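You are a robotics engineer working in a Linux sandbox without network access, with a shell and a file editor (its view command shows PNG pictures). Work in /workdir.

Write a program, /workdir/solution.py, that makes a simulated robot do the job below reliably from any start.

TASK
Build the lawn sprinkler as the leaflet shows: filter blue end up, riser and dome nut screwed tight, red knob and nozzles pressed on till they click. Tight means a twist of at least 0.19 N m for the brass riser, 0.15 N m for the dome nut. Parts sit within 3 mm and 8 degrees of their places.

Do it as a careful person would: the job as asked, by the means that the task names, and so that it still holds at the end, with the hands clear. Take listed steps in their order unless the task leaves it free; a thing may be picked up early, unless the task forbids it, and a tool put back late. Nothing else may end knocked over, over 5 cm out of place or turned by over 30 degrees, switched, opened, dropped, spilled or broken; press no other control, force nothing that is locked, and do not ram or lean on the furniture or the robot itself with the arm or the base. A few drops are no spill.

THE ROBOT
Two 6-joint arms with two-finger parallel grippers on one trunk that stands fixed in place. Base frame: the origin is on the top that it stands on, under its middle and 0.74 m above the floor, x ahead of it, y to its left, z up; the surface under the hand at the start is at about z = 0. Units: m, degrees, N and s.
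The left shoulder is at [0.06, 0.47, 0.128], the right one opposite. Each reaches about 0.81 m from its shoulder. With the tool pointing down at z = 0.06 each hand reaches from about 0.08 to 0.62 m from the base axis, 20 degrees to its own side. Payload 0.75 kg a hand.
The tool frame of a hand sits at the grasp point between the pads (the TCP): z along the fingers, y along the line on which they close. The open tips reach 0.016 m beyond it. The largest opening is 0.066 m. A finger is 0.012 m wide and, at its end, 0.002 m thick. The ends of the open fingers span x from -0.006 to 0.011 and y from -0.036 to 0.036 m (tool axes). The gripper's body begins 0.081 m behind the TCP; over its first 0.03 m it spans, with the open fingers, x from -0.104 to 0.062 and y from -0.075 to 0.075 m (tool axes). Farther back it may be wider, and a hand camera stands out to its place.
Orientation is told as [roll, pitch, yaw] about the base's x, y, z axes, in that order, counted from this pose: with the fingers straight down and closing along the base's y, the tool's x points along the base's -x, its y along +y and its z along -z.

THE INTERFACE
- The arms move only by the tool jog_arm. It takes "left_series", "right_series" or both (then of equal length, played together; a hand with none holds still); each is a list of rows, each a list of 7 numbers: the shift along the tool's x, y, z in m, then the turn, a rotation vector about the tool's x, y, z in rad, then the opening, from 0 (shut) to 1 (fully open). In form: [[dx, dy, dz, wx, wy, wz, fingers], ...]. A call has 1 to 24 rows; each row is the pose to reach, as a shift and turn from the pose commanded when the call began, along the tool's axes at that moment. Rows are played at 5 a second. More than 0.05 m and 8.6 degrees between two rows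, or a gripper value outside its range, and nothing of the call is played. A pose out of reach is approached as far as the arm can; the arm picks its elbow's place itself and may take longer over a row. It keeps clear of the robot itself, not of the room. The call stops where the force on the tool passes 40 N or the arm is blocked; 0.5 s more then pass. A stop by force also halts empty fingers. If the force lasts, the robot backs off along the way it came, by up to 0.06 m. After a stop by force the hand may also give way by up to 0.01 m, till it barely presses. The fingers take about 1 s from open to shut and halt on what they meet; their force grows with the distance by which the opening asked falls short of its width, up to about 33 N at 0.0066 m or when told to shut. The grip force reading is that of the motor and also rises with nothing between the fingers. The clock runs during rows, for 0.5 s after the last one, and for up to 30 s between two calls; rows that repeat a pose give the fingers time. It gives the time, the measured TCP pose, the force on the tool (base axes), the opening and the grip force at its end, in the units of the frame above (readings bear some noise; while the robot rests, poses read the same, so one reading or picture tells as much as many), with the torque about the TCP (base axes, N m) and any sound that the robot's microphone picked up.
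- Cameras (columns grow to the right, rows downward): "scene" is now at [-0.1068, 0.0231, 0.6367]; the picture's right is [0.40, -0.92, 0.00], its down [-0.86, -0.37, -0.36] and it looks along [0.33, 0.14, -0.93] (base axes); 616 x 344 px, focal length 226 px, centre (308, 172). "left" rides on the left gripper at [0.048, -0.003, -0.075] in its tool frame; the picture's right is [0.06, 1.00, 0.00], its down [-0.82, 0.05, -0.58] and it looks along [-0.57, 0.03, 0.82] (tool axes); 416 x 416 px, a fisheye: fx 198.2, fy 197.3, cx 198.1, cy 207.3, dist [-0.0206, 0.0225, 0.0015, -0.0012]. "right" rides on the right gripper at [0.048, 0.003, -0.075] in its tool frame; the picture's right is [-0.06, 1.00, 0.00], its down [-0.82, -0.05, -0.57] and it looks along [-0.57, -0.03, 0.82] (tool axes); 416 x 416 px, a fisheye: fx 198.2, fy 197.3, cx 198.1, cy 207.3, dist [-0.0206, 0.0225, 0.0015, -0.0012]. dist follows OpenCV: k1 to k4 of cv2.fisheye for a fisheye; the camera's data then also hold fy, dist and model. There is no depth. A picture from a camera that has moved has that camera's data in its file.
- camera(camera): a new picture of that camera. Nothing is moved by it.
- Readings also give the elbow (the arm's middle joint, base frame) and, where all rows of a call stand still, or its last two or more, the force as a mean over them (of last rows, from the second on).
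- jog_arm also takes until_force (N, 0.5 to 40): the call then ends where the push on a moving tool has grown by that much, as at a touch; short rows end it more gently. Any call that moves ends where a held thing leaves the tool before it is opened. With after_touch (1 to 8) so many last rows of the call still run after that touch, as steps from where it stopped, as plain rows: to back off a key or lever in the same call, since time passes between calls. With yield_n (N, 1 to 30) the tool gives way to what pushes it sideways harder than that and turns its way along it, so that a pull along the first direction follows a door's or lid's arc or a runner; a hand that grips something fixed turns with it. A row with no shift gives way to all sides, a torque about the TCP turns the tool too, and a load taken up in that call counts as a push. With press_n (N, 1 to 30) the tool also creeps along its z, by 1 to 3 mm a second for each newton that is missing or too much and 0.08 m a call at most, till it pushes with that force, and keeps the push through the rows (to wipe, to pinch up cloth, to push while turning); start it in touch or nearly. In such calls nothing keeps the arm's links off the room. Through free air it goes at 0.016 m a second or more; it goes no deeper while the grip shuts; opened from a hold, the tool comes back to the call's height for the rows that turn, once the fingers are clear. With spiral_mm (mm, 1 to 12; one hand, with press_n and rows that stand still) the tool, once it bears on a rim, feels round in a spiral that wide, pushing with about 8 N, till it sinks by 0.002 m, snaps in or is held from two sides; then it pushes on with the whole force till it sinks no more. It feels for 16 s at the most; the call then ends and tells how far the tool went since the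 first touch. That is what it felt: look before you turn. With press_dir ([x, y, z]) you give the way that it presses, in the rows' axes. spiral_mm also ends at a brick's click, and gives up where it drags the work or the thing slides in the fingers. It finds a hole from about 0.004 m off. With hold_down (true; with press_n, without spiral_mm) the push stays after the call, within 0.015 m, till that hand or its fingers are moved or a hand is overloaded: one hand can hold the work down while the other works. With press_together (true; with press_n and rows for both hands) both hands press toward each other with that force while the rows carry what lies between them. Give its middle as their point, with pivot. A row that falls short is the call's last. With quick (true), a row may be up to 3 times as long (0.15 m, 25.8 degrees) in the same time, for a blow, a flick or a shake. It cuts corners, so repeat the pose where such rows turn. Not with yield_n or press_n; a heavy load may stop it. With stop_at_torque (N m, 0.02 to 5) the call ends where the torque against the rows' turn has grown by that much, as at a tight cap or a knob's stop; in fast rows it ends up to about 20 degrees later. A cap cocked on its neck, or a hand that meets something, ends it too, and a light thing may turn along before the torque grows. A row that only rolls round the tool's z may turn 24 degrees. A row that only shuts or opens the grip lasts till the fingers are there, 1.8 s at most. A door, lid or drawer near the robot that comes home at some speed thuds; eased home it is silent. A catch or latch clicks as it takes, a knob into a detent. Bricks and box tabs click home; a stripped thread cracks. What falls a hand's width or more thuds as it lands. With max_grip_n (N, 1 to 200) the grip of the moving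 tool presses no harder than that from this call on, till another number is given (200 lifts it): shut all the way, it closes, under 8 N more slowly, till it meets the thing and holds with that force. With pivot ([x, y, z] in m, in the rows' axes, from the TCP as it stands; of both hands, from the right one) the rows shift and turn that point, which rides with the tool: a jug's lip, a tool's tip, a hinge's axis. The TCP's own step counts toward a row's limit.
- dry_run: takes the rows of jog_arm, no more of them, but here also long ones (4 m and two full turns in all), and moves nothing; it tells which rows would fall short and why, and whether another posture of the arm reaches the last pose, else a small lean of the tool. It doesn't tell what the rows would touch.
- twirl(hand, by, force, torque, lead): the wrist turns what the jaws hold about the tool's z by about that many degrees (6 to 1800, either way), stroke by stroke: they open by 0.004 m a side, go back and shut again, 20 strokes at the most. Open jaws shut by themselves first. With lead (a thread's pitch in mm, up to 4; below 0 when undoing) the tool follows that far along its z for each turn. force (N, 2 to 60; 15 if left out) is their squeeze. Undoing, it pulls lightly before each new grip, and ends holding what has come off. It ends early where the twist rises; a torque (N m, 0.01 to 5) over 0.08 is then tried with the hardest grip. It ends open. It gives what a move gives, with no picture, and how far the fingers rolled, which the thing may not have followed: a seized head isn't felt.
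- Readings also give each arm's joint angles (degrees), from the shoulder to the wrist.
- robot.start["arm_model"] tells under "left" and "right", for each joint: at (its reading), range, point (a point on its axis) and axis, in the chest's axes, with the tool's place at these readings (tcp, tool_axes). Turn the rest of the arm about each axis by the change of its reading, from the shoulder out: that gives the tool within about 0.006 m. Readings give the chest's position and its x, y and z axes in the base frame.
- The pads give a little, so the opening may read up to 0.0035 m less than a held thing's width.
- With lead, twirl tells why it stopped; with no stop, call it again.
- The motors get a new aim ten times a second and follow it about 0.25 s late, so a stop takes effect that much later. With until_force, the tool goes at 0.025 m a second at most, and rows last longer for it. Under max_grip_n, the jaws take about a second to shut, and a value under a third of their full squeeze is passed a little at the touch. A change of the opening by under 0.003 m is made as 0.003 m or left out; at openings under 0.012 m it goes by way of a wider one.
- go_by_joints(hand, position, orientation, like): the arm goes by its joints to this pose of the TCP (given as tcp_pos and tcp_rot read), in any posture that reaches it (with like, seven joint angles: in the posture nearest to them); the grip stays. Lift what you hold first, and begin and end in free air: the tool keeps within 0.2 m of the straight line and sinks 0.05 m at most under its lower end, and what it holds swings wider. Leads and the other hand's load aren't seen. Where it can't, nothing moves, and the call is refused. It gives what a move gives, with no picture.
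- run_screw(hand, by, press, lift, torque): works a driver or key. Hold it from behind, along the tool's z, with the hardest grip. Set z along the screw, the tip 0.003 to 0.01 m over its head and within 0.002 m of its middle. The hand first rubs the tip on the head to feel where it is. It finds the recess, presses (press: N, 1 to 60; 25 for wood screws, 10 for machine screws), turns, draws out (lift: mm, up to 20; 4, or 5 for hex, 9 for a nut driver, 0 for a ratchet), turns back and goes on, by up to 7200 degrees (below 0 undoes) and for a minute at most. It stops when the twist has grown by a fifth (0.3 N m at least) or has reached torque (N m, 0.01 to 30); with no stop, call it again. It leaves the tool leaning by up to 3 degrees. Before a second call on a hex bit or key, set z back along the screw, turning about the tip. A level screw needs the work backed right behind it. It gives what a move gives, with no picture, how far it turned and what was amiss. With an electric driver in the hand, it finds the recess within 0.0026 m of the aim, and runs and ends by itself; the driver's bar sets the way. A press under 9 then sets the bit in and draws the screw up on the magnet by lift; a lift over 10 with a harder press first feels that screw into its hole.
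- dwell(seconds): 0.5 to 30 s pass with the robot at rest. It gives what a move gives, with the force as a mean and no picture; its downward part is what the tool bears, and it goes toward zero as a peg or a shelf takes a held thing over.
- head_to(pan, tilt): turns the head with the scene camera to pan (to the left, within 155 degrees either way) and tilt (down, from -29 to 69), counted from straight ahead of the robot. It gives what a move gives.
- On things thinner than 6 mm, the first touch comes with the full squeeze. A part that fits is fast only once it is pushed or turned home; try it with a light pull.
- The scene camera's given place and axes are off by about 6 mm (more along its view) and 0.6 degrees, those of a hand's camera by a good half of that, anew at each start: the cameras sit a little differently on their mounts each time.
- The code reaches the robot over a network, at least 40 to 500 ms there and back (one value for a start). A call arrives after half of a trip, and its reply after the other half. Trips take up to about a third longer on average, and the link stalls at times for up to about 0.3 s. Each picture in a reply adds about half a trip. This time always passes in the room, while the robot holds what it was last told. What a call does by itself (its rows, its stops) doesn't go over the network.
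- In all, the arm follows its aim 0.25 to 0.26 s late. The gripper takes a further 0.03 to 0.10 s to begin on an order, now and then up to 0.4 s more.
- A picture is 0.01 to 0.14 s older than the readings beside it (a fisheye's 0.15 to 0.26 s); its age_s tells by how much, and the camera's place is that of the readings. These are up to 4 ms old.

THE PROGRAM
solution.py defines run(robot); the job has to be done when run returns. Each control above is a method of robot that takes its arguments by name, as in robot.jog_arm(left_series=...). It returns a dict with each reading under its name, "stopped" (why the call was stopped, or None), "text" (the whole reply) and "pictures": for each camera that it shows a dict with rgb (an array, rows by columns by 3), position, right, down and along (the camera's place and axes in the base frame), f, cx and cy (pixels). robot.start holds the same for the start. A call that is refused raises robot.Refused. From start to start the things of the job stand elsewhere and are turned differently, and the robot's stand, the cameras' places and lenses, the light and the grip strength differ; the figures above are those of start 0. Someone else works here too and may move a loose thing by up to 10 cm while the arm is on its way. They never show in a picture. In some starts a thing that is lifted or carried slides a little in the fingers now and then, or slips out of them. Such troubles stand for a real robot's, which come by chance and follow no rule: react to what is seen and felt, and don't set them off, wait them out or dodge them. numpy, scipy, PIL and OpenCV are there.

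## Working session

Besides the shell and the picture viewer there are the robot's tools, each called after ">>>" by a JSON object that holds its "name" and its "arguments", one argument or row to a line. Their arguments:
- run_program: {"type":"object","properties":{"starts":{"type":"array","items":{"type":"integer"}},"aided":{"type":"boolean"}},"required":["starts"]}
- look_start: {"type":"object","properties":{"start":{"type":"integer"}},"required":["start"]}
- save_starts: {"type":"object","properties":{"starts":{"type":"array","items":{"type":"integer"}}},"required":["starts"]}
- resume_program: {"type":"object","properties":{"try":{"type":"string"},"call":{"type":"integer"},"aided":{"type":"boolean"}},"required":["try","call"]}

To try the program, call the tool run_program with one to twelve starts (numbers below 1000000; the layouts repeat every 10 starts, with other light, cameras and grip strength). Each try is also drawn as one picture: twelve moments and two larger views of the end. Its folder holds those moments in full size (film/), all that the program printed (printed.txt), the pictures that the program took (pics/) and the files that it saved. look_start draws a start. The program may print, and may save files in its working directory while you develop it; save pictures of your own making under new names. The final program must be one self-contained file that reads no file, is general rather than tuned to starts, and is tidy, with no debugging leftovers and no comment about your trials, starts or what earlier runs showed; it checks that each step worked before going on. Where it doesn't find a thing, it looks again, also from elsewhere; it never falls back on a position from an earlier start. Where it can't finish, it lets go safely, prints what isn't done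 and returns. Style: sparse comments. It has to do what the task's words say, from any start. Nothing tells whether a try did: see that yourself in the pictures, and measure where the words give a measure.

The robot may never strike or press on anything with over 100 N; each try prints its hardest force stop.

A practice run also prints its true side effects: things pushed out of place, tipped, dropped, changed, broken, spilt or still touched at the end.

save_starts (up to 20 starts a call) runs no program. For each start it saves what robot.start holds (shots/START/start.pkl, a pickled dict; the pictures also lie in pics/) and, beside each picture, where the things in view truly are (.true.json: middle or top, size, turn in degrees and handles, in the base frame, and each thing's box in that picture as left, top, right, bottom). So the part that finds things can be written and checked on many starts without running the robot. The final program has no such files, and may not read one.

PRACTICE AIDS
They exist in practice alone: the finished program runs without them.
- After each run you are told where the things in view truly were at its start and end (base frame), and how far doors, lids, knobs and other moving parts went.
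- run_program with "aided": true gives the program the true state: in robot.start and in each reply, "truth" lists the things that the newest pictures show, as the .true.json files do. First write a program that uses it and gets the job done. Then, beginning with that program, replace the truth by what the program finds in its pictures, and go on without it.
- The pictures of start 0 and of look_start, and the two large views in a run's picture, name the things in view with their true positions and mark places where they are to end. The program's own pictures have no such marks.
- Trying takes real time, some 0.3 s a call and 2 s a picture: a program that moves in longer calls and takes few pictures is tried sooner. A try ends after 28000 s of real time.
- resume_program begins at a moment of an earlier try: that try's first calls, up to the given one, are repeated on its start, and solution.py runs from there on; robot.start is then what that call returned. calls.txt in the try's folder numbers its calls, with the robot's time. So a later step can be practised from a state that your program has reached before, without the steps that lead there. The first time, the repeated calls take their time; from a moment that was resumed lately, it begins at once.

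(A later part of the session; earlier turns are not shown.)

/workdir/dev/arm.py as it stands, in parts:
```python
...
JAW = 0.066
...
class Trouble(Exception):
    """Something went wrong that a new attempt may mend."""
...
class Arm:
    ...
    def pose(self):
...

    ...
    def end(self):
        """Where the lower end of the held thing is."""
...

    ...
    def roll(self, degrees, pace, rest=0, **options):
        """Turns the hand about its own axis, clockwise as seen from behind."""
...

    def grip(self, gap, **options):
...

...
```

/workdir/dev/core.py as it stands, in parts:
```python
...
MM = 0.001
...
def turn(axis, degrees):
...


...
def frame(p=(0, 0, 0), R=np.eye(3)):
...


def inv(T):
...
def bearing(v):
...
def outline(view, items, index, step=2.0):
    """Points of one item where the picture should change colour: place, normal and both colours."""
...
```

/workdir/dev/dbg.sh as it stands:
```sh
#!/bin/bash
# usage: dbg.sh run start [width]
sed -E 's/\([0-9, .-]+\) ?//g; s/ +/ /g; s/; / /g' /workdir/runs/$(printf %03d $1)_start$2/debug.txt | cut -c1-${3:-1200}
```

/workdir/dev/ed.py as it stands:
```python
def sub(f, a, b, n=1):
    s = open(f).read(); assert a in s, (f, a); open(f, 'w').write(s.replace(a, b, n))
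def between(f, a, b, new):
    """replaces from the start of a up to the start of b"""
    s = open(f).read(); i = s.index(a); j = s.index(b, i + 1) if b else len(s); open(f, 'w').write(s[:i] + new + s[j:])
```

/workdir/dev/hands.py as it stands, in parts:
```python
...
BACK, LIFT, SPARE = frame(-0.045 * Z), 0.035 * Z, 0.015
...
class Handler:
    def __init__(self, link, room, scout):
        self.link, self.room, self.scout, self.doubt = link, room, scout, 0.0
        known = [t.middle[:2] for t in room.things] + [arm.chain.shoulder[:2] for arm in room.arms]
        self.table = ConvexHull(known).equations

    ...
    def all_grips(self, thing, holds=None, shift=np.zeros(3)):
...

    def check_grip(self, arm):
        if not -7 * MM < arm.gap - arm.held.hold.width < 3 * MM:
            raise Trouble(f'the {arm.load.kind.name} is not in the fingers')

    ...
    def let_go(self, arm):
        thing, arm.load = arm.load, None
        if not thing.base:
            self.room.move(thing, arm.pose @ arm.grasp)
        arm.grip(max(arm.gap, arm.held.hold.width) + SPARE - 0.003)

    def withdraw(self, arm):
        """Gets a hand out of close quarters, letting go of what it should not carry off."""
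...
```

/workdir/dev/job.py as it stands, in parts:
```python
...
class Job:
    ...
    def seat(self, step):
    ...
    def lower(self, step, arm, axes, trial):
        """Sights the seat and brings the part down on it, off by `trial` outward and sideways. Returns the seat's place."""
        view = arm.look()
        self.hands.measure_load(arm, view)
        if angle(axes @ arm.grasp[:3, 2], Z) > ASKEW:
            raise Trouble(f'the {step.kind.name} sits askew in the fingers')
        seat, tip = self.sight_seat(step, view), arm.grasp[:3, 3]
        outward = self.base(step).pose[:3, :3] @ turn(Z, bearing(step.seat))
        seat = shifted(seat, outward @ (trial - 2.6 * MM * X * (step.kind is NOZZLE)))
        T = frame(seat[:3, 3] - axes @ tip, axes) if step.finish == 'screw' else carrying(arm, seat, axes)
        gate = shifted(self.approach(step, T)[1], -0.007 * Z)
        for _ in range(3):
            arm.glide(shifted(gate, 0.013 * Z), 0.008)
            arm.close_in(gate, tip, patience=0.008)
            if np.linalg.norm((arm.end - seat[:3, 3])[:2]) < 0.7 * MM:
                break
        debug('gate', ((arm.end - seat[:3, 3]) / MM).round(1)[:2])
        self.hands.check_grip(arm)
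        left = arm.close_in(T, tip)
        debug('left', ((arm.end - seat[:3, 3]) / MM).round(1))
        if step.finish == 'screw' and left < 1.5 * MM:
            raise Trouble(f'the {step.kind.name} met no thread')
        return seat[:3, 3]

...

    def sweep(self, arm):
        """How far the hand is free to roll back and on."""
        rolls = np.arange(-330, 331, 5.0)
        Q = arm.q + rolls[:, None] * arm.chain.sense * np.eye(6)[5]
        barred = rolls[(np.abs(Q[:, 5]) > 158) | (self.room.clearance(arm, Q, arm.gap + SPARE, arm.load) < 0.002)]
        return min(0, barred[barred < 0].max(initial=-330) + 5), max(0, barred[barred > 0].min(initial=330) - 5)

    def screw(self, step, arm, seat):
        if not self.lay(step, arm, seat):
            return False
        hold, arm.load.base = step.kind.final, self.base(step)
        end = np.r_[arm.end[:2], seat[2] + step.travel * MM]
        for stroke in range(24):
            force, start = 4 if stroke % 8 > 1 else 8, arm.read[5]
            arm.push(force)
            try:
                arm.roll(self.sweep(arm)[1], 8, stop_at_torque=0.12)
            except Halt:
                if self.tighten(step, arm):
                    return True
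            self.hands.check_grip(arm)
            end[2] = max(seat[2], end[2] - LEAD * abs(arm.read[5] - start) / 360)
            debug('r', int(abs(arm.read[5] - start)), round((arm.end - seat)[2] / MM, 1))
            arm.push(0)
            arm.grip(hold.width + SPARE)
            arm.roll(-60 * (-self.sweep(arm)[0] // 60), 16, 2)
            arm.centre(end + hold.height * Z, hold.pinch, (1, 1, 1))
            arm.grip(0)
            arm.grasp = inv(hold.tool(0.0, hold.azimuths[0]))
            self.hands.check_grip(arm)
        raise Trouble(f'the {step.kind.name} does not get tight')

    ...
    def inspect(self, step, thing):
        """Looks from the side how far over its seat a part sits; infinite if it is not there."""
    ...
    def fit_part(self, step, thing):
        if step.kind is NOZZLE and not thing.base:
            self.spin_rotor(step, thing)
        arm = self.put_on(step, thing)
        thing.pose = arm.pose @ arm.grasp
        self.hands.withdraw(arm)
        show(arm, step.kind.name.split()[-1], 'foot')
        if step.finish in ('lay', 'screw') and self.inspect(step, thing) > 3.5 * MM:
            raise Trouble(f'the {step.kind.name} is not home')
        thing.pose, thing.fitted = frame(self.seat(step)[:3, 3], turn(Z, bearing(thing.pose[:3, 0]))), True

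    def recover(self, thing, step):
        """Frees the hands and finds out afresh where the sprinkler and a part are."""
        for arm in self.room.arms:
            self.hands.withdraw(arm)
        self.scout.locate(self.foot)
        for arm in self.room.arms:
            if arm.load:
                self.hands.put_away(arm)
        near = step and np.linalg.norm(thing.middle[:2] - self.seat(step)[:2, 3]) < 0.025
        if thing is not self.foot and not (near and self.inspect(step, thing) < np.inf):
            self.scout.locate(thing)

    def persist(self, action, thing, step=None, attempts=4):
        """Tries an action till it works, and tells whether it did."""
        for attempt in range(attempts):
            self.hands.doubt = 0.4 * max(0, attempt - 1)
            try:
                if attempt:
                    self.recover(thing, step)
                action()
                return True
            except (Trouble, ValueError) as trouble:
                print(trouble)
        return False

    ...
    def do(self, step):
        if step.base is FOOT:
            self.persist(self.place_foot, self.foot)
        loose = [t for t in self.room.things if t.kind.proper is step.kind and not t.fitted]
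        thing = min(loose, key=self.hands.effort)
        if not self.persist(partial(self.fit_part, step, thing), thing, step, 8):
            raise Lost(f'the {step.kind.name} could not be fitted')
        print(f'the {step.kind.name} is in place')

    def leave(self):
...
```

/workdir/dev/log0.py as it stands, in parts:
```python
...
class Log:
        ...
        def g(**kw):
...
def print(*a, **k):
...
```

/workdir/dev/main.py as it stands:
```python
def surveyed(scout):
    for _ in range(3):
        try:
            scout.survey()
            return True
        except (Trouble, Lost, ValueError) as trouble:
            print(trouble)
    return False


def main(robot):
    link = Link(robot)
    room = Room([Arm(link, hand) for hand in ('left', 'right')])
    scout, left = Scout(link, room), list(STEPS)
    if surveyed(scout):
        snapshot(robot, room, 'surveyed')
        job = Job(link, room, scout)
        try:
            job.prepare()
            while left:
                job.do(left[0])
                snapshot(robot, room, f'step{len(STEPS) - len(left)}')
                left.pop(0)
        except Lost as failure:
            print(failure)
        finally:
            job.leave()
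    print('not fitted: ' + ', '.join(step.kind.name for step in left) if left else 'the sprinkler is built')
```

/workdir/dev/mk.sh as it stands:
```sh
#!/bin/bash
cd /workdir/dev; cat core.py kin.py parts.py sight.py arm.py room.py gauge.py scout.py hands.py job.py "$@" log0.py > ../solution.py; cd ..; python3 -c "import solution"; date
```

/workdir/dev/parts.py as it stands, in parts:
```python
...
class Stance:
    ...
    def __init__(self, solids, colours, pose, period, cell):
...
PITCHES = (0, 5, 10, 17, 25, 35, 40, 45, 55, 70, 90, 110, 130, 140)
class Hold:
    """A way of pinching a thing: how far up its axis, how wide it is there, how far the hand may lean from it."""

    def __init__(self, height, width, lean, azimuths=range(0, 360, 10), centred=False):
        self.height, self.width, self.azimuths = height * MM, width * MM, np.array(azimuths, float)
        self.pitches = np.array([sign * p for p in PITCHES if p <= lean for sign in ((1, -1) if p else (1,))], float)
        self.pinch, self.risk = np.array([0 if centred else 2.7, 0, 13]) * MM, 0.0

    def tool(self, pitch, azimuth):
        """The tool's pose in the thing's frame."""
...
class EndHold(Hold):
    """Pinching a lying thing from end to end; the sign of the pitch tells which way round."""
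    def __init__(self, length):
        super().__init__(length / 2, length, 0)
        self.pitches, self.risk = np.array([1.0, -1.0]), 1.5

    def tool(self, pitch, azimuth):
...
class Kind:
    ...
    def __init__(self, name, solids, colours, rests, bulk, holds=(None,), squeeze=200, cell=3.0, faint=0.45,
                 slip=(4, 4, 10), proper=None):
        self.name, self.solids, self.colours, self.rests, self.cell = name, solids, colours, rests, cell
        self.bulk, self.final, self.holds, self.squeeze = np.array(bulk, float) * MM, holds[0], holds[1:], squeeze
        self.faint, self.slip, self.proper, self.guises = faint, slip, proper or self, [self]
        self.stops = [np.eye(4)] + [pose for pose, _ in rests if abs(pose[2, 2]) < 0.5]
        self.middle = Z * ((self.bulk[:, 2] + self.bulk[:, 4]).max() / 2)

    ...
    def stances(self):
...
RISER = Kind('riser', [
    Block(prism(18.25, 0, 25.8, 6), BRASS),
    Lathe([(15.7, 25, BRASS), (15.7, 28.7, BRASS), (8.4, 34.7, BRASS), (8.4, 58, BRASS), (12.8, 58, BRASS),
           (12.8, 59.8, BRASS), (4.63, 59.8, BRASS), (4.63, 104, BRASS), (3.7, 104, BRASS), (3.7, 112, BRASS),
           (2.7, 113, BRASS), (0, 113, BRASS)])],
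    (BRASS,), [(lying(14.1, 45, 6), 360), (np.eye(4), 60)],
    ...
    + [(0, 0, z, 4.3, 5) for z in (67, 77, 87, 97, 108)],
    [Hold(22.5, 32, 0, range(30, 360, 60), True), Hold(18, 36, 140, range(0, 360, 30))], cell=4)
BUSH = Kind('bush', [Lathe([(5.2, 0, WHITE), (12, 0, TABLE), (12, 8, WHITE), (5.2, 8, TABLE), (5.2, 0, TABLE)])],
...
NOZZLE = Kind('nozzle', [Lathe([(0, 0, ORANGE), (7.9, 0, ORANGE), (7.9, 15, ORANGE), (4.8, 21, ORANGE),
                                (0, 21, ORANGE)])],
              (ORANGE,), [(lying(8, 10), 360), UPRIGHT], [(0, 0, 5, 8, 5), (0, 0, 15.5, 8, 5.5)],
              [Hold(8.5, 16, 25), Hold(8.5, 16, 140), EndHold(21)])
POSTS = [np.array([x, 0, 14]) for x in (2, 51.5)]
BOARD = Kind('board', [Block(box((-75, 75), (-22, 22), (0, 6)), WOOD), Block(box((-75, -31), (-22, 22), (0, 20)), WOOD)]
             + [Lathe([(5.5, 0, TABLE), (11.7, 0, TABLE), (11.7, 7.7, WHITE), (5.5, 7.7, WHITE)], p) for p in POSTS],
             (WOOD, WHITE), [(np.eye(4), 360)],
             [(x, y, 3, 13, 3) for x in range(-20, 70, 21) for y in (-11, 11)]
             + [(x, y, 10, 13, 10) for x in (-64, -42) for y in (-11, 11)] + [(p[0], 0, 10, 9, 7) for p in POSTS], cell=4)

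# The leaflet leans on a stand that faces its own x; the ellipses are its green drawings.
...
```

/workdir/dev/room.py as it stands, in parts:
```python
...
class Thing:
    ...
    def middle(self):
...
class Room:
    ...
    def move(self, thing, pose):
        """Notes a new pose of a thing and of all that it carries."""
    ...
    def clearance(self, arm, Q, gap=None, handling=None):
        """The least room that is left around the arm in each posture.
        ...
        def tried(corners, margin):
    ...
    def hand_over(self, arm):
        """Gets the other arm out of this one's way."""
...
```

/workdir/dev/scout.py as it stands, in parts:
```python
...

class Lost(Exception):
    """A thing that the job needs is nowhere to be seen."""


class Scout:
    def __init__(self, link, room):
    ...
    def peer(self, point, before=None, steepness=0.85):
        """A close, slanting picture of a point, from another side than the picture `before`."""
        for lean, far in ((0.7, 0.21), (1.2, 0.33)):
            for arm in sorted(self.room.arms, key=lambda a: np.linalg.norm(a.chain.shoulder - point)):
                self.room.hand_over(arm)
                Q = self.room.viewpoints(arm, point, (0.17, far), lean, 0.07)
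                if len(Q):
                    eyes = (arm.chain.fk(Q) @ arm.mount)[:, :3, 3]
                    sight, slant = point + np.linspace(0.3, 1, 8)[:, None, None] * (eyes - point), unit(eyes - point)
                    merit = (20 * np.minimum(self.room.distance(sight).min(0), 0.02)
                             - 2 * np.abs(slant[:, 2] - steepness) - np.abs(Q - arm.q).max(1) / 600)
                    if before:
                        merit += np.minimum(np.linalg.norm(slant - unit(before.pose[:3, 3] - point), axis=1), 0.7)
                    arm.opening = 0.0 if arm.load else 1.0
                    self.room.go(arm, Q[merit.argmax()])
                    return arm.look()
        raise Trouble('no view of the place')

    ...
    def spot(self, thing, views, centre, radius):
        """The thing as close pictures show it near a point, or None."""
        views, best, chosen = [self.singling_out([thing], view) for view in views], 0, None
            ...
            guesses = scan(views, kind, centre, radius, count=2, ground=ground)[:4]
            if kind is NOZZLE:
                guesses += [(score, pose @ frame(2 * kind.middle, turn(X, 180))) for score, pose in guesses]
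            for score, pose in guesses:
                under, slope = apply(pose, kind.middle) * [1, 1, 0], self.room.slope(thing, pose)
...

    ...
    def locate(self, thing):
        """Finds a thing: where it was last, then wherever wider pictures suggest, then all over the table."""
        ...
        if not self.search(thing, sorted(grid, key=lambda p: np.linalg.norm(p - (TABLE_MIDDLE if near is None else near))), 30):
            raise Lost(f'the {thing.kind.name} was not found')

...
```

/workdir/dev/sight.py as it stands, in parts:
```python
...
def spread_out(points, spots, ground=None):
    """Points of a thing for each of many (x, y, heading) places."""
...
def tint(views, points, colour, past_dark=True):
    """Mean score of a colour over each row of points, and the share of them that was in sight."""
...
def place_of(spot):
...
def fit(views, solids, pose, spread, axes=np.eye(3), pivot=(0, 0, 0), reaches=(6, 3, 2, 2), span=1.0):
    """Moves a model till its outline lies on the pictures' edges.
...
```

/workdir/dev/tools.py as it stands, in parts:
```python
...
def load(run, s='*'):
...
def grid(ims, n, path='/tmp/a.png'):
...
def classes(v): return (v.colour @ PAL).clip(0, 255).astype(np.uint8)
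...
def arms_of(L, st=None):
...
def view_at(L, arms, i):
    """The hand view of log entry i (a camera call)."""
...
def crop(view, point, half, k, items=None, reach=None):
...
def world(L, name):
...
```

```bash
cd /workdir/dev; cat > t1.py <<'E'
from tools import *
L=load(41,22); st=pickle.load(open('/tmp/frozen.pkl','rb')); arms=arms_of(L,st)
ims=[]
for i in (217,232):
    v=view_at(L,arms,i)
    for yaw,c in ((-84,(0.624,-0.128)),):
        f=fit([v],BOARD.solids,place_of([*c,yaw]),(5,5,.5,.01,.01,15),np.eye(3),BOARD.middle)
        print(i,f.quality,f.count,f.pose[:2,3],bearing(f.pose[:3,0]), [tint([v],spread_out(m,np.array([[*f.pose[:2,3],bearing(f.pose[:3,0])]])),c)[0] for c,a,b in BOARD.stances[0].marks for m in (a,b)])
        ims.append(crop(v,f.pose[:3,3],90,3,[(BOARD.solids,inv(v.pose)@f.pose)],2))
        w=copy(v); w.rgb=classes(v); ims.append(crop(w,f.pose[:3,3],90,3))
grid(ims,2)
E
export PYTHONPATH=$PYTHONPATH:.; python3 t1.py
```

```text
217 0.7970334402719113 343 [ 0.62 -0.12] -83.4048520528594 [array([0.8]), array([0.19]), array([0.96]), array([0.3])]
232 0.8521001965260574 344 [ 0.62 -0.12] -83.40309177552524 [array([0.81]), array([0.05]), array([0.99]), array([0.25])]
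```

View /tmp/a.png

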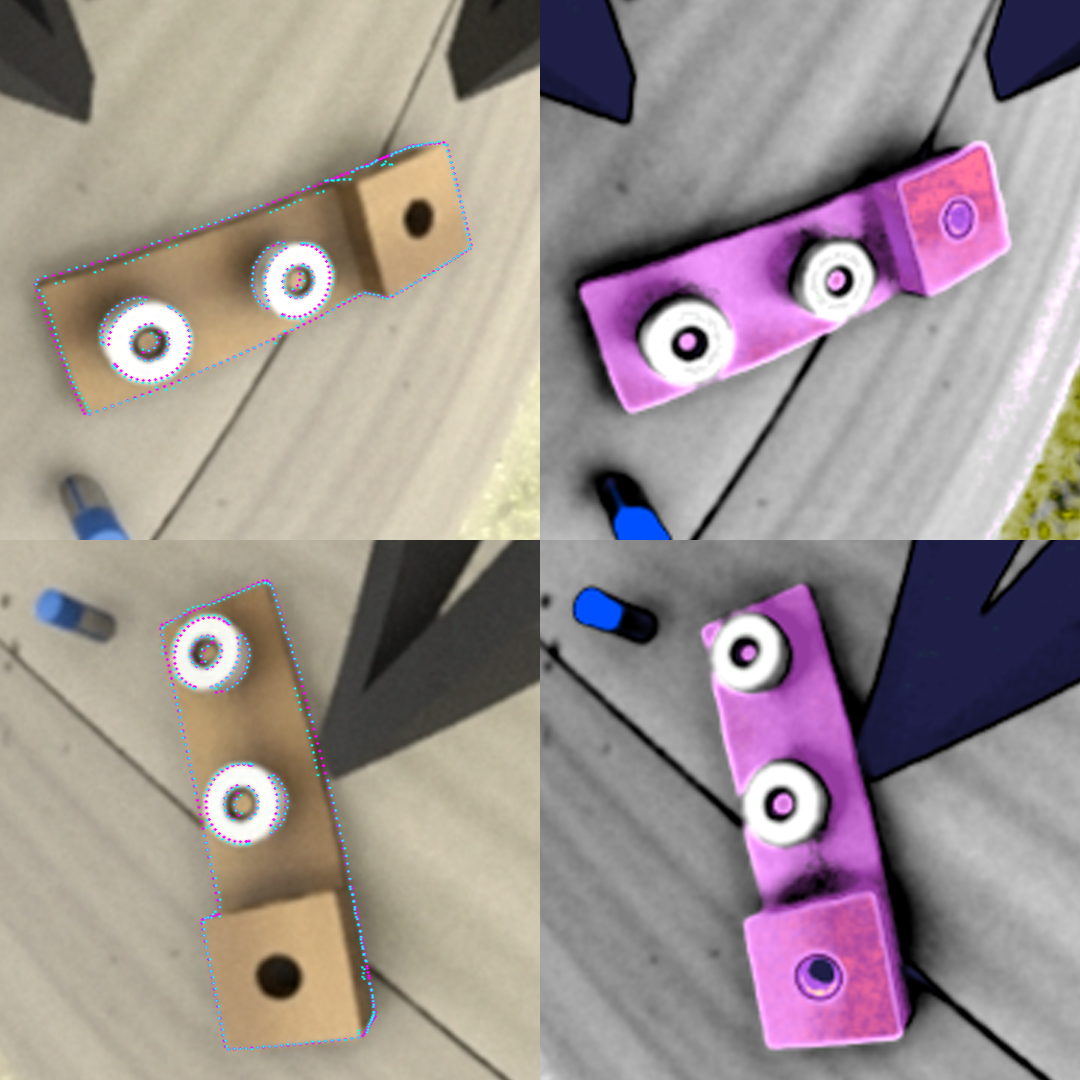

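```bash
cd /workdir/dev; cat > e.py <<'E'
from ed import *
sub('scout.py', """            if kind is NOZZLE:
                guesses += [(score, pose @ frame(2 * kind.middle, turn(X, 180))) for score, pose in guesses]
""", """            guesses += [(score, pose @ flip) for score, pose in guesses for flip in kind.flips]
""")
sub('parts.py', """    `guises` are the ways that it may look after a fall.\"\"\"""", """    `guises` are the ways that it may look after a fall, `flips` the turns that hardly change its outline.\"\"\"""")
sub('parts.py', "slip=(4, 4, 10), proper=None):", "slip=(4, 4, 10), proper=None, flips=()):")
sub('parts.py', "self.faint, self.slip, self.proper, self.guises = faint, slip, proper or self, [self]", "self.faint, self.slip, self.proper, self.guises, self.flips = faint, slip, proper or self, [self], flips")
sub('parts.py', "[Hold(8.5, 16, 25), Hold(8.5, 16, 140), EndHold(21)])", "[Hold(8.5, 16, 25), Hold(8.5, 16, 140), EndHold(21)], flips=[frame(21 * MM * Z, turn(X, 180))])")
sub('parts.py', " + [(p[0], 0, 10, 9, 7) for p in POSTS], cell=4)", " + [(p[0], 0, 10, 9, 7) for p in POSTS],\n             cell=4, flips=[frame(R=turn(Z, 180))])")
sub('scout.py', """class Lost(Exception):
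    \"\"\"A thing that the job needs is nowhere to be seen.\"\"\"


""", "")
sub('scout.py', "raise Lost(f'the {thing.kind.name} was not found')", "raise Trouble(f'the {thing.kind.name} was not found')")
sub('hands.py', """    def check_grip(self, arm):
        if not -7 * MM < arm.gap - arm.held.hold.width < 3 * MM:""", """    def check_grip(self, arm, corners=0.0):
        if not -7 * MM < arm.gap - arm.held.hold.width < 3 * MM + corners:""")
sub('hands.py', "        if not thing.base:\n            self.room.move(thing, arm.pose @ arm.grasp)", "        if not thing.fitted:\n            self.room.move(thing, arm.pose @ arm.grasp)")
sub('hands.py', "self.link, self.room, self.scout, self.doubt = link, room, scout, 0.0", "self.link, self.room, self.scout, self.doubt, self.tried = link, room, scout, 0.0, []")
sub('hands.py', "        self.room.hand_over(arm)\n        arm.opening = (hold.width + SPARE) / JAW", "        self.tried.append(thing)\n        self.room.hand_over(arm)\n        arm.opening = (hold.width + SPARE) / JAW")
sub('job.py', """            self.hands.check_grip(arm)
            end[2] = max(""", """            self.hands.check_grip(arm, 3 * MM)
            end[2] = max(""")
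sub('job.py', """            arm.grip(hold.width + SPARE)
            arm.roll(-60 * (-self.sweep(arm)[0] // 60), 16, 2)
""", """            arm.grip(hold.width + 2 * SPARE - 0.004)
            arm.roll(-60 * (-self.sweep(arm, 0.003)[0] // 60), 16, 2)
""")
sub('job.py', """            arm.grasp = inv(hold.tool(0.0, hold.azimuths[0]))
            self.hands.check_grip(arm)
""", """            arm.grasp = inv(hold.tool(0.0, hold.azimuths[0]))
            self.hands.check_grip(arm, 3 * MM)
""")
sub('job.py', "def sweep(self, arm):", "def sweep(self, arm, spare=SPARE):")
sub('job.py', "self.room.clearance(arm, Q, arm.gap + SPARE, arm.load) < 0.002)]", "self.room.clearance(arm, Q, arm.gap + spare, arm.load) < 0.002)]")
sub('job.py', """        near = step and np.linalg.norm(thing.middle[:2] - self.seat(step)[:2, 3]) < 0.025
        if thing is not self.foot and not (near and self.inspect(step, thing) < np.inf):
            self.scout.locate(thing)
""", """        for other in self.room.things[1:]:
            if other in self.hands.tried and other is not thing and not other.fitted:
                self.scout.locate(other)
        near = step and np.linalg.norm(thing.middle[:2] - self.seat(step)[:2, 3]) < 0.025
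        if thing is not self.foot and not (near and self.inspect(step, thing) < np.inf):
            self.scout.locate(thing)
""")
sub('job.py', """                    self.recover(thing, step)
                action()
""", """                    self.recover(thing, step)
                self.hands.tried.clear()
                action()
""")
sub('job.py', """        if not self.persist(partial(self.fit_part, step, thing), thing, step, 8):
            raise Lost(f'the {step.kind.name} could not be fitted')
        print(f'the {step.kind.name} is in place')
""", """        self.persist(partial(self.fit_part, step, thing), thing, step, 8)
        print(f'the {step.kind.name} is in place' if thing.fitted else f'the {step.kind.name} could not be fitted')
        return thing.fitted
""")
sub('main.py', "except (Trouble, Lost, ValueError)", "except (Trouble, ValueError)")
sub('main.py', """            while left:
                job.do(left[0])
""", """            while left and job.do(left[0]):
""")
sub('main.py', """        except Lost as failure:
            print(failure)
""", "")
E
python3 e.py; grep -n Lost *.py | grep -v '^e[0-9]*.py' | head; cat plan.py | head -60
```

```text
from tools import *
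import sys, time
LAY = pickle.load(open('layouts.pkl', 'rb'))
LEAF = {0: (-0.17, -0.07, 4), 7: (-0.16, -0.07, 4), 8: (-0.24, -0.09, 10)}
def world(k, jitter=0, seed=0):
    rng = np.random.default_rng(seed); link = FakeLink([(0, 0, {})]); arms = []
    class A(Arm):
        q = None; gap = JAW
        def __init__(s, hand):
            s.hand, s.chain, s.stated, s.link, s.load, s.opening = hand, CH[hand], CH[hand], link, None, 1.0
            s.q = np.array([-25, -25, 75, 0, 100, 0.]); s.mount = frame([0.048, 0, -0.075], np.array([[0, 1, 0], [-0.82, 0, -0.57], [-0.57, 0, 0.82]]).T)
        def follow(s, path, pace=0): s.q = path[-1]
    room = Room([A('left'), A('right')]); T = []
    for t in LAY[k]:
        c, yaw, n = np.array(t['centre']), t['yaw'], t['name']; c0 = c * [1, 1, 0] + np.r_[rng.normal(size=2) * jitter, 0] * ('b' not in n.split()[-1][:1])
        if 'foot' in n: T.insert(0, Thing(FOOT, frame(c * [1, 1, 0] - 0.021 * heading(yaw), turn(Z, yaw))))
        elif 'leaflet' in n: room.leaflet = frame(c * [1, 1, 0], turn(Z, yaw - 90))
        elif 'riser' in n: T.append(Thing(RISER, frame(c0, turn(Z, yaw + 180)) @ lying(12.9, 56.5, 6)))
        elif 'nozzle' in n: T.append(Thing(NOZZLE, frame(c0, turn(Z, yaw + 180)) @ lying(8, 10.5)))
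        elif 'filter' in n: T.append(Thing(FILTER, frame(c0, turn(Z, yaw + 180)) @ (lying(6.4, 18) if t['tilt'] else np.eye(4))))
        elif 'bush' in n: T.append(Thing(BUSH, frame(c0 + 0.014 * Z)))
        else: T.append(Thing({'knob': KNOB, 'rotor': ROTOR, 'nut': NUT, 'board': BOARD}[n.split()[-1]], frame(c0, turn(Z, yaw + 180))))
    if k in LEAF: room.leaflet = place_of(LEAF[k])
    room.things = T
    return link, room
def simulate(k, jitter=0, seed=0):
    link, room = world(k, jitter, seed); job = Job(link, room, None); H = job.hands; out = []; t0 = time.time()
    def go(arm, T):
        try: room.hand_over(arm); room.go(arm, arm.chain.ik(T))
        except Trouble: out.append('NOWAY'); arm.q = arm.chain.ik(T)
    p = job.better_place()
    if p is not None: out.append(f'drag{((p - job.foot.pose[:3, 3])[:2] * 100).round()}'); job.foot.pose = frame(p, job.foot.pose[:3, :3])
    for thing in [t for t in room.things if t.kind in (NUT, NOZZLE)]:
        with room.as_if_built(): ok = H.all_grips(thing)
        if ok: continue
        try: g = H.easiest(thing)
        except Trouble: out.append(f'NOEARLY{(thing.middle[:2] * 100).round(1)}'); continue
        a = g.arm; T = thing.pose @ g.hold.tool(g.pitch, g.azimuth); a.gap = g.hold.width + SPARE; a.opening = 0
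        go(a, T @ BACK); a.load, a.held, a.grasp, a.q = thing, g, inv(T) @ thing.pose, a.chain.ik(shifted(T, LIFT)); a.__class__.pose = property(lambda s: s.chain.fk(s.q))
        def put(arm, pose, axes):
            T = carrying(arm, pose, axes); go(arm, shifted(T, LIFT)); thing.pose = T @ arm.grasp; arm.load = None; arm.q = arm.chain.ik(T @ BACK); out.append(f'early {a.hand[0]}{g.pitch:.0f}({g.cost:.0f})>{(thing.middle[:2] * 100).round()}' + 'up' * thing.upright)
        H.set_down = put
        with room.as_if_built(): H.put_away(a)
    for n, step in enumerate(STEPS):
        loose = [t for t in room.things if t.kind is step.kind and not t.fitted]
        thing = min(loose, key=lambda t: min([grip.cost for grip in H.all_grips(t)] + [99]))
        out.append(thing.kind.name.split()[-1][:3])
        if step.kind is NOZZLE:
            rotor = job.base(step); pose = rotor.pose; best = []
            for spin in range(0, 360, 30):
                room.move(rotor, pose @ frame(R=turn(Z, spin))); best.append(min([g.cost for g in job.fittings(step, thing).values()] + [99]) + 4 * bool(spin))
            room.move(rotor, pose @ frame(R=turn(Z, 30 * np.argmin(best))))
            if np.argmin(best): out.append('spin')
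        fit_ = job.fittings(step, thing)
        if not fit_: out.append('NOFIT')
        else:
            for _ in range(4):
                try: g, pose, axes = H.choose(thing, fit_)
                except Trouble: out.append(f'NOGRIP{(thing.middle[:2] * 100).round(1)}'); break
                a = g.arm; T = thing.pose @ g.hold.tool(g.pitch, g.azimuth); a.gap = g.hold.width + SPARE; a.opening = 0
```

```bash
cd /workdir/dev; python3 - <<'E'
from ed import *
sub('job.py', "        thing.pose = arm.pose @ arm.grasp\n        self.hands.withdraw(arm)\n        show", "        self.hands.withdraw(arm)\n        show")
E
cat > t1.py <<'E'
from tools import *
L=load(41,36)
room,job=world(L,'step2')
r=next(t for t in room.things if t.kind is RISER)
print(r.pose[:3,3],r.pose[:3,2], room.leaflet[:3,3], bearing(room.leaflet[:3,0]))
for h in (RISER.holds[0],Hold(18,32,140,range(0,360,30)),Hold(46,17,140,range(0,360,30)),Hold(42,17,140,range(0,360,30))):
    print(h.height,[(g.arm.hand[0],g.pitch,g.azimuth,round(g.cost,1)) for g in job.hands.all_grips(r,[h])])
print([(t.kind.name,(t.middle[:2]*100).round()) for t in room.things])
E
export PYTHONPATH=$PYTHONPATH:.; python3 t1.py
```

```text
Traceback (most recent call last):
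  File "/workdir/dev/t1.py", line 3, in <module>
    room,job=world(L,'step2')
             ~~~~~^^^^^^^^^^^
  File "/workdir/dev/tools.py", line 105, in world
    st = state(L, name); arms = list(arms_of(L, st).values())
  File "/workdir/dev/tools.py", line 85, in state
    return [kw for n, kw, r in L if n == 'note' and kw.get('tag') == 'state' and name in (None, kw['name'])][-1]
           ~~~~~~~~~~~~~~~~~~~~~~~~~~~~~~~~~~~~~~~~~~~~~~~~~~~~~~~~~~~~~~~~~~~~~~~~~~~~~~~~~~~~~~~~~~~~~~~~~^^^^
IndexError: list index out of range
```

```bash
cd /workdir/dev; sed -i "s/'step2'/'step1'/" t1.py; export PYTHONPATH=$PYTHONPATH:.; python3 t1.py
```

```text
[0.09 0.34 0.02] [ 0.99 -0.08 -0.1 ] [0.53 0.07 0.  ] 119.23999999999998
0.018000000000000002 []
0.018000000000000002 [('l', np.float64(-55.0), np.float64(210.0), np.float64(8.8)), ('l', np.float64(70.0), np.float64(30.0), np.float64(5.8)), ('l', np.float64(-70.0), np.float64(210.0), np.float64(4.9))]
0.046 [('l', np.float64(-40.0), np.float64(210.0), np.float64(7.6)), ('l', np.float64(-45.0), np.float64(210.0), np.float64(6.4)), ('l', np.float64(55.0), np.float64(0.0), np.float64(2.7)), ('l', np.float64(-55.0), np.float64(180.0), np.float64(2.2)), ('l', np.float64(70.0), np.float64(0.0), np.float64(1.1)), ('l', np.float64(-70.0), np.float64(180.0), np.float64(1.7)), ('l', np.float64(90.0), np.float64(30.0), np.float64(2.5))]
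0.042 [('l', np.float64(-40.0), np.float64(210.0), np.float64(5.1)), ('l', np.float64(-45.0), np.float64(210.0), np.float64(3.9)), ('l', np.float64(55.0), np.float64(0.0), np.float64(2.3)), ('l', np.float64(-55.0), np.float64(180.0), np.float64(2.1)), ('l', np.float64(70.0), np.float64(0.0), np.float64(1.4)), ('l', np.float64(-70.0), np.float64(210.0), np.float64(2.1))]
[('foot', array([21., 15.])), ('rotor', array([  4., -16.])), ('riser', array([14., 34.])), ('red knob', array([16., 11.])), ('dome nut', array([20., 42.])), ('nozzle', array([10., -2.])), ('nozzle', array([28., 31.])), ('nozzle', array([ 3., 24.])), ('filter', array([21., 15.])), ('board', array([38., 42.])), ('bush', array([39., 42.])), ('bush', array([40., 47.]))]
```

```bash
cd /workdir/dev; python3 - <<'E'
from ed import *
sub('parts.py', """    def __init__(self, height, width, lean, azimuths=range(0, 360, 10), centred=False):
        self.height, self.width, self.azimuths = height * MM, width * MM, np.array(azimuths, float)
        self.pitches = np.array([sign * p for p in PITCHES if p <= lean for sign in ((1, -1) if p else (1,))], float)
        self.pinch, self.risk = np.array([0 if centred else 2.7, 0, 13]) * MM, 0.0
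""", """    def __init__(self, height, width, lean, azimuths=range(0, 360, 10), centred=False, least=0, risk=0.0):
        self.height, self.width, self.azimuths = height * MM, width * MM, np.array(azimuths, float)
        self.pitches = np.array([s * p for p in PITCHES if least <= p <= lean for s in ((1, -1) if p else (1,))], float)
        self.pinch, self.risk = np.array([0 if centred else 2.7, 0, 13]) * MM, risk
""")
sub('parts.py', """        super().__init__(length / 2, length, 0)
        self.pitches, self.risk = np.array([1.0, -1.0]), 1.5
""", """        super().__init__(length / 2, length, 0, risk=1.5)
        self.pitches = np.array([1.0, -1.0])
""")
sub('parts.py', "Hold(18, 36, 140, range(0, 360, 30))], cell=4)", "Hold(18, 36, 140, range(0, 360, 30)),\n     Hold(44, 17, 90, range(0, 360, 30), least=70, risk=1.5)], cell=4)")
E
./mk.sh main.py; cat sum.sh
```

```text
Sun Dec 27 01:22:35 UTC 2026
#!/bin/bash
# usage: sum.sh run -> troubles and key numbers for each start
for d in /workdir/runs/$(printf %03d $1)_start*; do s=${d##*start}; echo "== $s: $(./dbg.sh $1 $s 5000 | grep -v 'is in place' | grep -oE '(the|no) [a-zA-Z_ :,()0-9-]+ ?\[[0-9]+\]$' | cut -c1-110 | tr '\n' ';' | cut -c1-${2:-900})"; done
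```

>>> {"name": "run_program", "arguments": {
  "starts": [32,46,39,31,33,25,34,37],
  "aided": true
}}

```text
start 32: the program ran to its end; ended at 2007 s after 1268 calls; force stops 0; side effects: none; picture: runs/042_start32/film.png
truly, at the start (base frame, m): sprinkler foot middle [0.296, 0.021, 0.023], turned 43.0 degrees; water filter middle [0.681, -0.211, 0.018], turned -162.0 degrees; nylon bush middle [0.628, -0.181, 0.018], turned 96.0 degrees; nylon bush middle [0.623, -0.132, 0.018], turned 96.0 degrees; sprinkler rotor middle [0.11, 0.235, 0.016], turned -124.0 degrees; brass riser middle [0.376, -0.125, 0.013], turned -168.0 degrees; spray nozzle middle [0.486, 0.055, 0.008], turned -156.0 degrees; spray nozzle middle [0.387, 0.159, 0.008], turned -126.0 degrees; spray nozzle middle [0.138, 0.115, 0.008], turned 35.0 degrees; dome nut middle [0.52, -0.396, 0.012], turned -43.0 degrees; flow knob middle [0.461, -0.276, 0.008], turned 24.0 degrees; parts board middle [0.622, -0.13, 0.01], turned 96.0 degrees
truly, at the end (base frame, m): sprinkler foot middle [0.295, 0.021, 0.023], turned 44.0 degrees; nylon bush middle [0.279, 0.007, 0.098], turned 94.0 degrees; nylon bush middle [0.279, 0.006, 0.134], turned -93.0 degrees; sprinkler rotor middle [0.295, 0.0, 0.118], turned -113.0 degrees; brass riser middle [0.279, 0.006, 0.091], turned 67.0 degrees; spray nozzle middle [0.225, -0.034, 0.137], turned 82.0 degrees; spray nozzle middle [0.271, 0.074, 0.137], turned 24.0 degrees; spray nozzle middle [0.341, -0.02, 0.137], turned -30.0 degrees; dome nut middle [0.279, 0.006, 0.151], turned 1.0 degrees; flow knob middle [0.324, 0.049, 0.044], turned 24.0 degrees

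start 46: the program ran to its end; ended at 1718 s after 1086 calls; force stops 0; side effects: none; picture: runs/042_start46/film.png
truly, at the start (base frame, m): sprinkler foot middle [0.191, 0.141, 0.023], turned -138.0 degrees; water filter middle [0.287, 0.236, 0.018], turned 124.0 degrees; nylon bush middle [0.398, 0.469, 0.018], turned -112.0 degrees; nylon bush middle [0.38, 0.423, 0.018], turned -112.0 degrees; sprinkler rotor middle [0.028, -0.174, 0.016], turned 146.0 degrees; brass riser middle [0.141, 0.334, 0.013], turned -4.0 degrees; spray nozzle middle [0.037, 0.165, 0.008], turned -126.0 degrees; spray nozzle middle [-0.019, 0.211, 0.008], turned 99.0 degrees; spray nozzle middle [0.093, -0.022, 0.008], turned -139.0 degrees; dome nut middle [0.191, 0.42, 0.012], turned -55.0 degrees; flow knob middle [0.442, 0.353, 0.008], turned 166.0 degrees; parts board middle [0.379, 0.421, 0.01], turned -112.0 degrees; leaflet middle [0.525, 0.07, 0.133], turned -151.0 degrees
truly, at the end (base frame, m): sprinkler foot middle [0.192, 0.141, 0.023], turned -138.0 degrees; nylon bush middle [0.208, 0.156, 0.134], turned -92.0 degrees; sprinkler rotor middle [0.196, 0.143, 0.118], turned 138.0 degrees; brass riser middle [0.207, 0.155, 0.091], turned 124.0 degrees; spray nozzle middle [0.186, 0.22, 0.137], turned -11.0 degrees; spray nozzle middle [0.274, 0.142, 0.137], turned 143.0 degrees; spray nozzle middle [0.163, 0.105, 0.137], turned 43.0 degrees; dome nut middle [0.207, 0.155, 0.151], turned -82.0 degrees; flow knob middle [0.161, 0.114, 0.044], turned 165.0 degrees

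start 39: the program ran to its end; ended at 2059 s after 1148 calls; force stops 0; side effects: none; picture: runs/042_start39/film.png
truly, at the start (base frame, m): sprinkler foot middle [0.392, 0.111, 0.023], turned 42.0 degrees; water filter middle [0.517, -0.015, 0.018], turned -118.0 degrees; nylon bush middle [0.146, -0.129, 0.018], turned 73.0 degrees; nylon bush middle [0.161, -0.081, 0.018], turned 73.0 degrees; sprinkler rotor middle [0.479, 0.415, 0.016], turned -113.0 degrees; brass riser middle [0.149, -0.26, 0.013], turned 157.0 degrees; spray nozzle middle [0.315, 0.211, 0.008], turned 143.0 degrees; spray nozzle middle [0.663, 0.076, 0.008], turned 43.0 degrees; dome nut middle [0.47, 0.007, 0.012], turned -120.0 degrees; flow knob middle [0.203, 0.071, 0.008], turned 150.0 degrees; parts board middle [0.161, -0.079, 0.01], turned 73.0 degrees; leaflet middle [0.142, 0.254, 0.133], turned 38.0 degrees
truly, at the end (base frame, m): sprinkler foot middle [0.394, 0.113, 0.023], turned 42.0 degrees; nylon bush middle [0.378, 0.099, 0.134], turned 97.0 degrees; sprinkler rotor middle [0.383, 0.115, 0.118], turned -18.0 degrees; brass riser middle [0.378, 0.099, 0.091], turned -111.0 degrees; spray nozzle middle [0.424, 0.048, 0.137], turned 167.0 degrees; spray nozzle middle [0.312, 0.084, 0.137], turned 42.0 degrees; spray nozzle middle [0.399, 0.163, 0.137], turned 17.0 degrees; dome nut middle [0.378, 0.099, 0.151], turned -80.0 degrees; flow knob middle [0.425, 0.14, 0.044], turned -179.0 degrees

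start 31: the program ran to its end; ended at 1963 s after 1113 calls; force stops 0; side effects: none; picture: runs/042_start31/film.png
truly, at the start (base frame, m): sprinkler foot middle [0.347, 0.125, 0.023], turned 134.0 degrees; water filter middle [0.439, -0.097, 0.018], turned 47.0 degrees; nylon bush middle [0.17, -0.082, 0.018], turned 35.0 degrees; nylon bush middle [0.211, -0.054, 0.018], turned 35.0 degrees; sprinkler rotor middle [0.52, 0.339, 0.016], turned 32.0 degrees; brass riser middle [0.547, 0.035, 0.013], turned -88.0 degrees; spray nozzle middle [0.483, 0.183, 0.008], turned 161.0 degrees; spray nozzle middle [0.479, -0.01, 0.008], turned 53.0 degrees; spray nozzle middle [0.596, 0.22, 0.008], turned 158.0 degrees; dome nut middle [0.419, -0.041, 0.012], turned -31.0 degrees; flow knob middle [0.387, -0.13, 0.008], turned -137.0 degrees; leaflet middle [0.227, 0.301, 0.133], turned 58.0 degrees; parts board middle [0.213, -0.052, 0.01], turned 35.0 degrees
truly, at the end (base frame, m): sprinkler foot middle [0.346, 0.124, 0.023], turned 133.0 degrees; nylon bush middle [0.361, 0.109, 0.134], turned -97.0 degrees; sprinkler rotor middle [0.372, 0.096, 0.118], turned -137.0 degrees; brass riser middle [0.361, 0.109, 0.091], turned 127.0 degrees; spray nozzle middle [0.295, 0.093, 0.137], turned 83.0 degrees; spray nozzle middle [0.38, 0.173, 0.137], turned -128.0 degrees; spray nozzle middle [0.407, 0.059, 0.137], turned 108.0 degrees; dome nut middle [0.361, 0.109, 0.151], turned -21.0 degrees; flow knob middle [0.319, 0.154, 0.044], turned -127.0 degrees

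start 33: the program ran to its end; ended at 2726 s after 1348 calls; force stops 0; side effects: none; picture: runs/042_start33/film.png
truly, at the start (base frame, m): sprinkler foot middle [0.492, 0.08, 0.023], turned 46.0 degrees; water filter middle [0.457, -0.297, 0.018], turned -145.0 degrees; nylon bush middle [0.564, -0.182, 0.018], turned 109.0 degrees; nylon bush middle [0.548, -0.135, 0.018], turned 109.0 degrees; sprinkler rotor middle [0.097, 0.114, 0.016], turned 140.0 degrees; brass riser middle [0.374, -0.136, 0.013], turned -65.0 degrees; spray nozzle middle [0.291, 0.295, 0.008], turned -30.0 degrees; spray nozzle middle [0.075, 0.234, 0.008], turned -43.0 degrees; spray nozzle middle [0.313, 0.107, 0.008], turned -23.0 degrees; dome nut middle [0.526, -0.283, 0.012], turned 86.0 degrees; flow knob middle [0.406, -0.237, 0.008], turned 100.0 degrees; parts board middle [0.547, -0.133, 0.01], turned 109.0 degrees; leaflet middle [0.259, -0.369, 0.133], turned 130.0 degrees
truly, at the end (base frame, m): sprinkler foot middle [0.467, 0.097, 0.023], turned 34.0 degrees; sprinkler rotor middle [0.454, 0.069, 0.118], turned -162.0 degrees; brass riser middle [0.449, 0.085, 0.091], turned -117.0 degrees; spray nozzle middle [0.382, 0.098, 0.137], turned 93.0 degrees; spray nozzle middle [0.494, 0.135, 0.137], turned -168.0 degrees; spray nozzle middle [0.47, 0.02, 0.137], turned 145.0 degrees; dome nut middle [0.449, 0.085, 0.151], turned -175.0 degrees; flow knob middle [0.5, 0.12, 0.044], turned -112.0 degrees; leaflet middle [0.259, -0.369, 0.133], turned 130.0 degrees

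start 25: the program ran to its end; ended at 2049 s after 1157 calls; force stops 0; side effects: none; picture: runs/042_start25/film.png
truly, at the start (base frame, m): sprinkler foot middle [0.318, 0.022, 0.023], turned -44.0 degrees; water filter middle [0.299, -0.126, 0.018], turned -99.0 degrees; nylon bush middle [0.531, -0.18, 0.018], turned 127.0 degrees; nylon bush middle [0.501, -0.139, 0.018], turned 127.0 degrees; sprinkler rotor middle [0.133, 0.171, 0.016], turned -128.0 degrees; brass riser middle [0.518, -0.263, 0.013], turned -54.0 degrees; spray nozzle middle [0.16, 0.34, 0.008], turned 23.0 degrees; spray nozzle middle [0.075, 0.01, 0.008], turned -69.0 degrees; spray nozzle middle [0.099, 0.345, 0.008], turned 23.0 degrees; dome nut middle [0.598, -0.139, 0.012], turned 161.0 degrees; flow knob middle [0.397, -0.219, 0.008], turned -31.0 degrees; leaflet middle [0.183, -0.297, 0.133], turned 150.0 degrees; parts board middle [0.5, -0.138, 0.01], turned 127.0 degrees
truly, at the end (base frame, m): sprinkler foot middle [0.318, 0.022, 0.023], turned -44.0 degrees; nylon bush middle [0.302, 0.037, 0.134], turned 164.0 degrees; sprinkler rotor middle [0.317, 0.029, 0.118], turned -118.0 degrees; brass riser middle [0.303, 0.037, 0.091], turned 121.0 degrees; spray nozzle middle [0.245, 0.001, 0.137], turned 57.0 degrees; spray nozzle middle [0.299, 0.105, 0.137], turned -38.0 degrees; spray nozzle middle [0.362, 0.006, 0.137], turned 117.0 degrees; dome nut middle [0.303, 0.037, 0.151], turned -7.0 degrees; flow knob middle [0.348, -0.006, 0.044], turned -108.0 degrees

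start 34: the program ran to its end; ended at 1964 s after 1162 calls; force stops 0; side effects: none; picture: runs/042_start34/film.png
truly, at the start (base frame, m): sprinkler foot middle [0.418, 0.098, 0.023], turned 34.0 degrees; water filter middle [0.279, 0.137, 0.007], turned -26.0 degrees; nylon bush middle [0.22, -0.199, 0.018], turned 35.0 degrees; nylon bush middle [0.261, -0.17, 0.018], turned 35.0 degrees; sprinkler rotor middle [0.501, 0.338, 0.016], turned 36.0 degrees; brass riser middle [0.278, -0.008, 0.013], turned -57.0 degrees; spray nozzle middle [0.43, -0.111, 0.008], turned 7.0 degrees; spray nozzle middle [0.658, 0.294, 0.008], turned -145.0 degrees; spray nozzle middle [0.663, 0.211, 0.008], turned 27.0 degrees; dome nut middle [0.176, -0.021, 0.012], turned 37.0 degrees; flow knob middle [0.191, 0.107, 0.008], turned -102.0 degrees; parts board middle [0.263, -0.169, 0.01], turned 35.0 degrees
truly, at the end (base frame, m): sprinkler foot middle [0.416, 0.097, 0.023], turned 33.0 degrees; nylon bush middle [0.399, 0.085, 0.134], turned 67.0 degrees; sprinkler rotor middle [0.416, 0.088, 0.118], turned -80.0 degrees; brass riser middle [0.399, 0.086, 0.091], turned -116.0 degrees; spray nozzle middle [0.376, 0.022, 0.137], turned 48.0 degrees; spray nozzle middle [0.466, 0.098, 0.137], turned -41.0 degrees; spray nozzle middle [0.355, 0.137, 0.137], turned 120.0 degrees; dome nut middle [0.399, 0.086, 0.151], turned -146.0 degrees; flow knob middle [0.45, 0.119, 0.044], turned -43.0 degrees

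start 37: the program ran to its end; ended at 2044 s after 1269 calls; force stops 0; side effects: none; picture: runs/042_start37/film.png
truly, at the start (base frame, m): sprinkler foot middle [0.302, -0.095, 0.023], turned 24.0 degrees; water filter middle [0.163, -0.352, 0.018], turned 169.0 degrees; nylon bush middle [0.219, -0.385, 0.018], turned 84.0 degrees; nylon bush middle [0.225, -0.335, 0.018], turned 84.0 degrees; sprinkler rotor middle [0.068, 0.188, 0.016], turned 74.0 degrees; brass riser middle [0.076, -0.098, 0.013], turned 77.0 degrees; spray nozzle middle [0.219, 0.138, 0.008], turned -140.0 degrees; spray nozzle middle [0.127, 0.073, 0.008], turned 66.0 degrees; spray nozzle middle [0.203, 0.298, 0.008], turned 24.0 degrees; dome nut middle [0.252, -0.472, 0.012], turned 35.0 degrees; flow knob middle [0.299, -0.384, 0.008], turned 164.0 degrees; parts board middle [0.225, -0.333, 0.01], turned 84.0 degrees
truly, at the end (base frame, m): sprinkler foot middle [0.302, -0.095, 0.023], turned 27.0 degrees; sprinkler rotor middle [0.273, -0.118, 0.118], turned 146.0 degrees; brass riser middle [0.283, -0.104, 0.091], turned 9.0 degrees; spray nozzle middle [0.244, -0.161, 0.137], turned -4.0 degrees; spray nozzle middle [0.35, -0.109, 0.137], turned -17.0 degrees; spray nozzle middle [0.252, -0.043, 0.137], turned -10.0 degrees; dome nut middle [0.283, -0.104, 0.151], turned -136.0 degrees; flow knob middle [0.338, -0.076, 0.044], turned 166.0 degrees
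```

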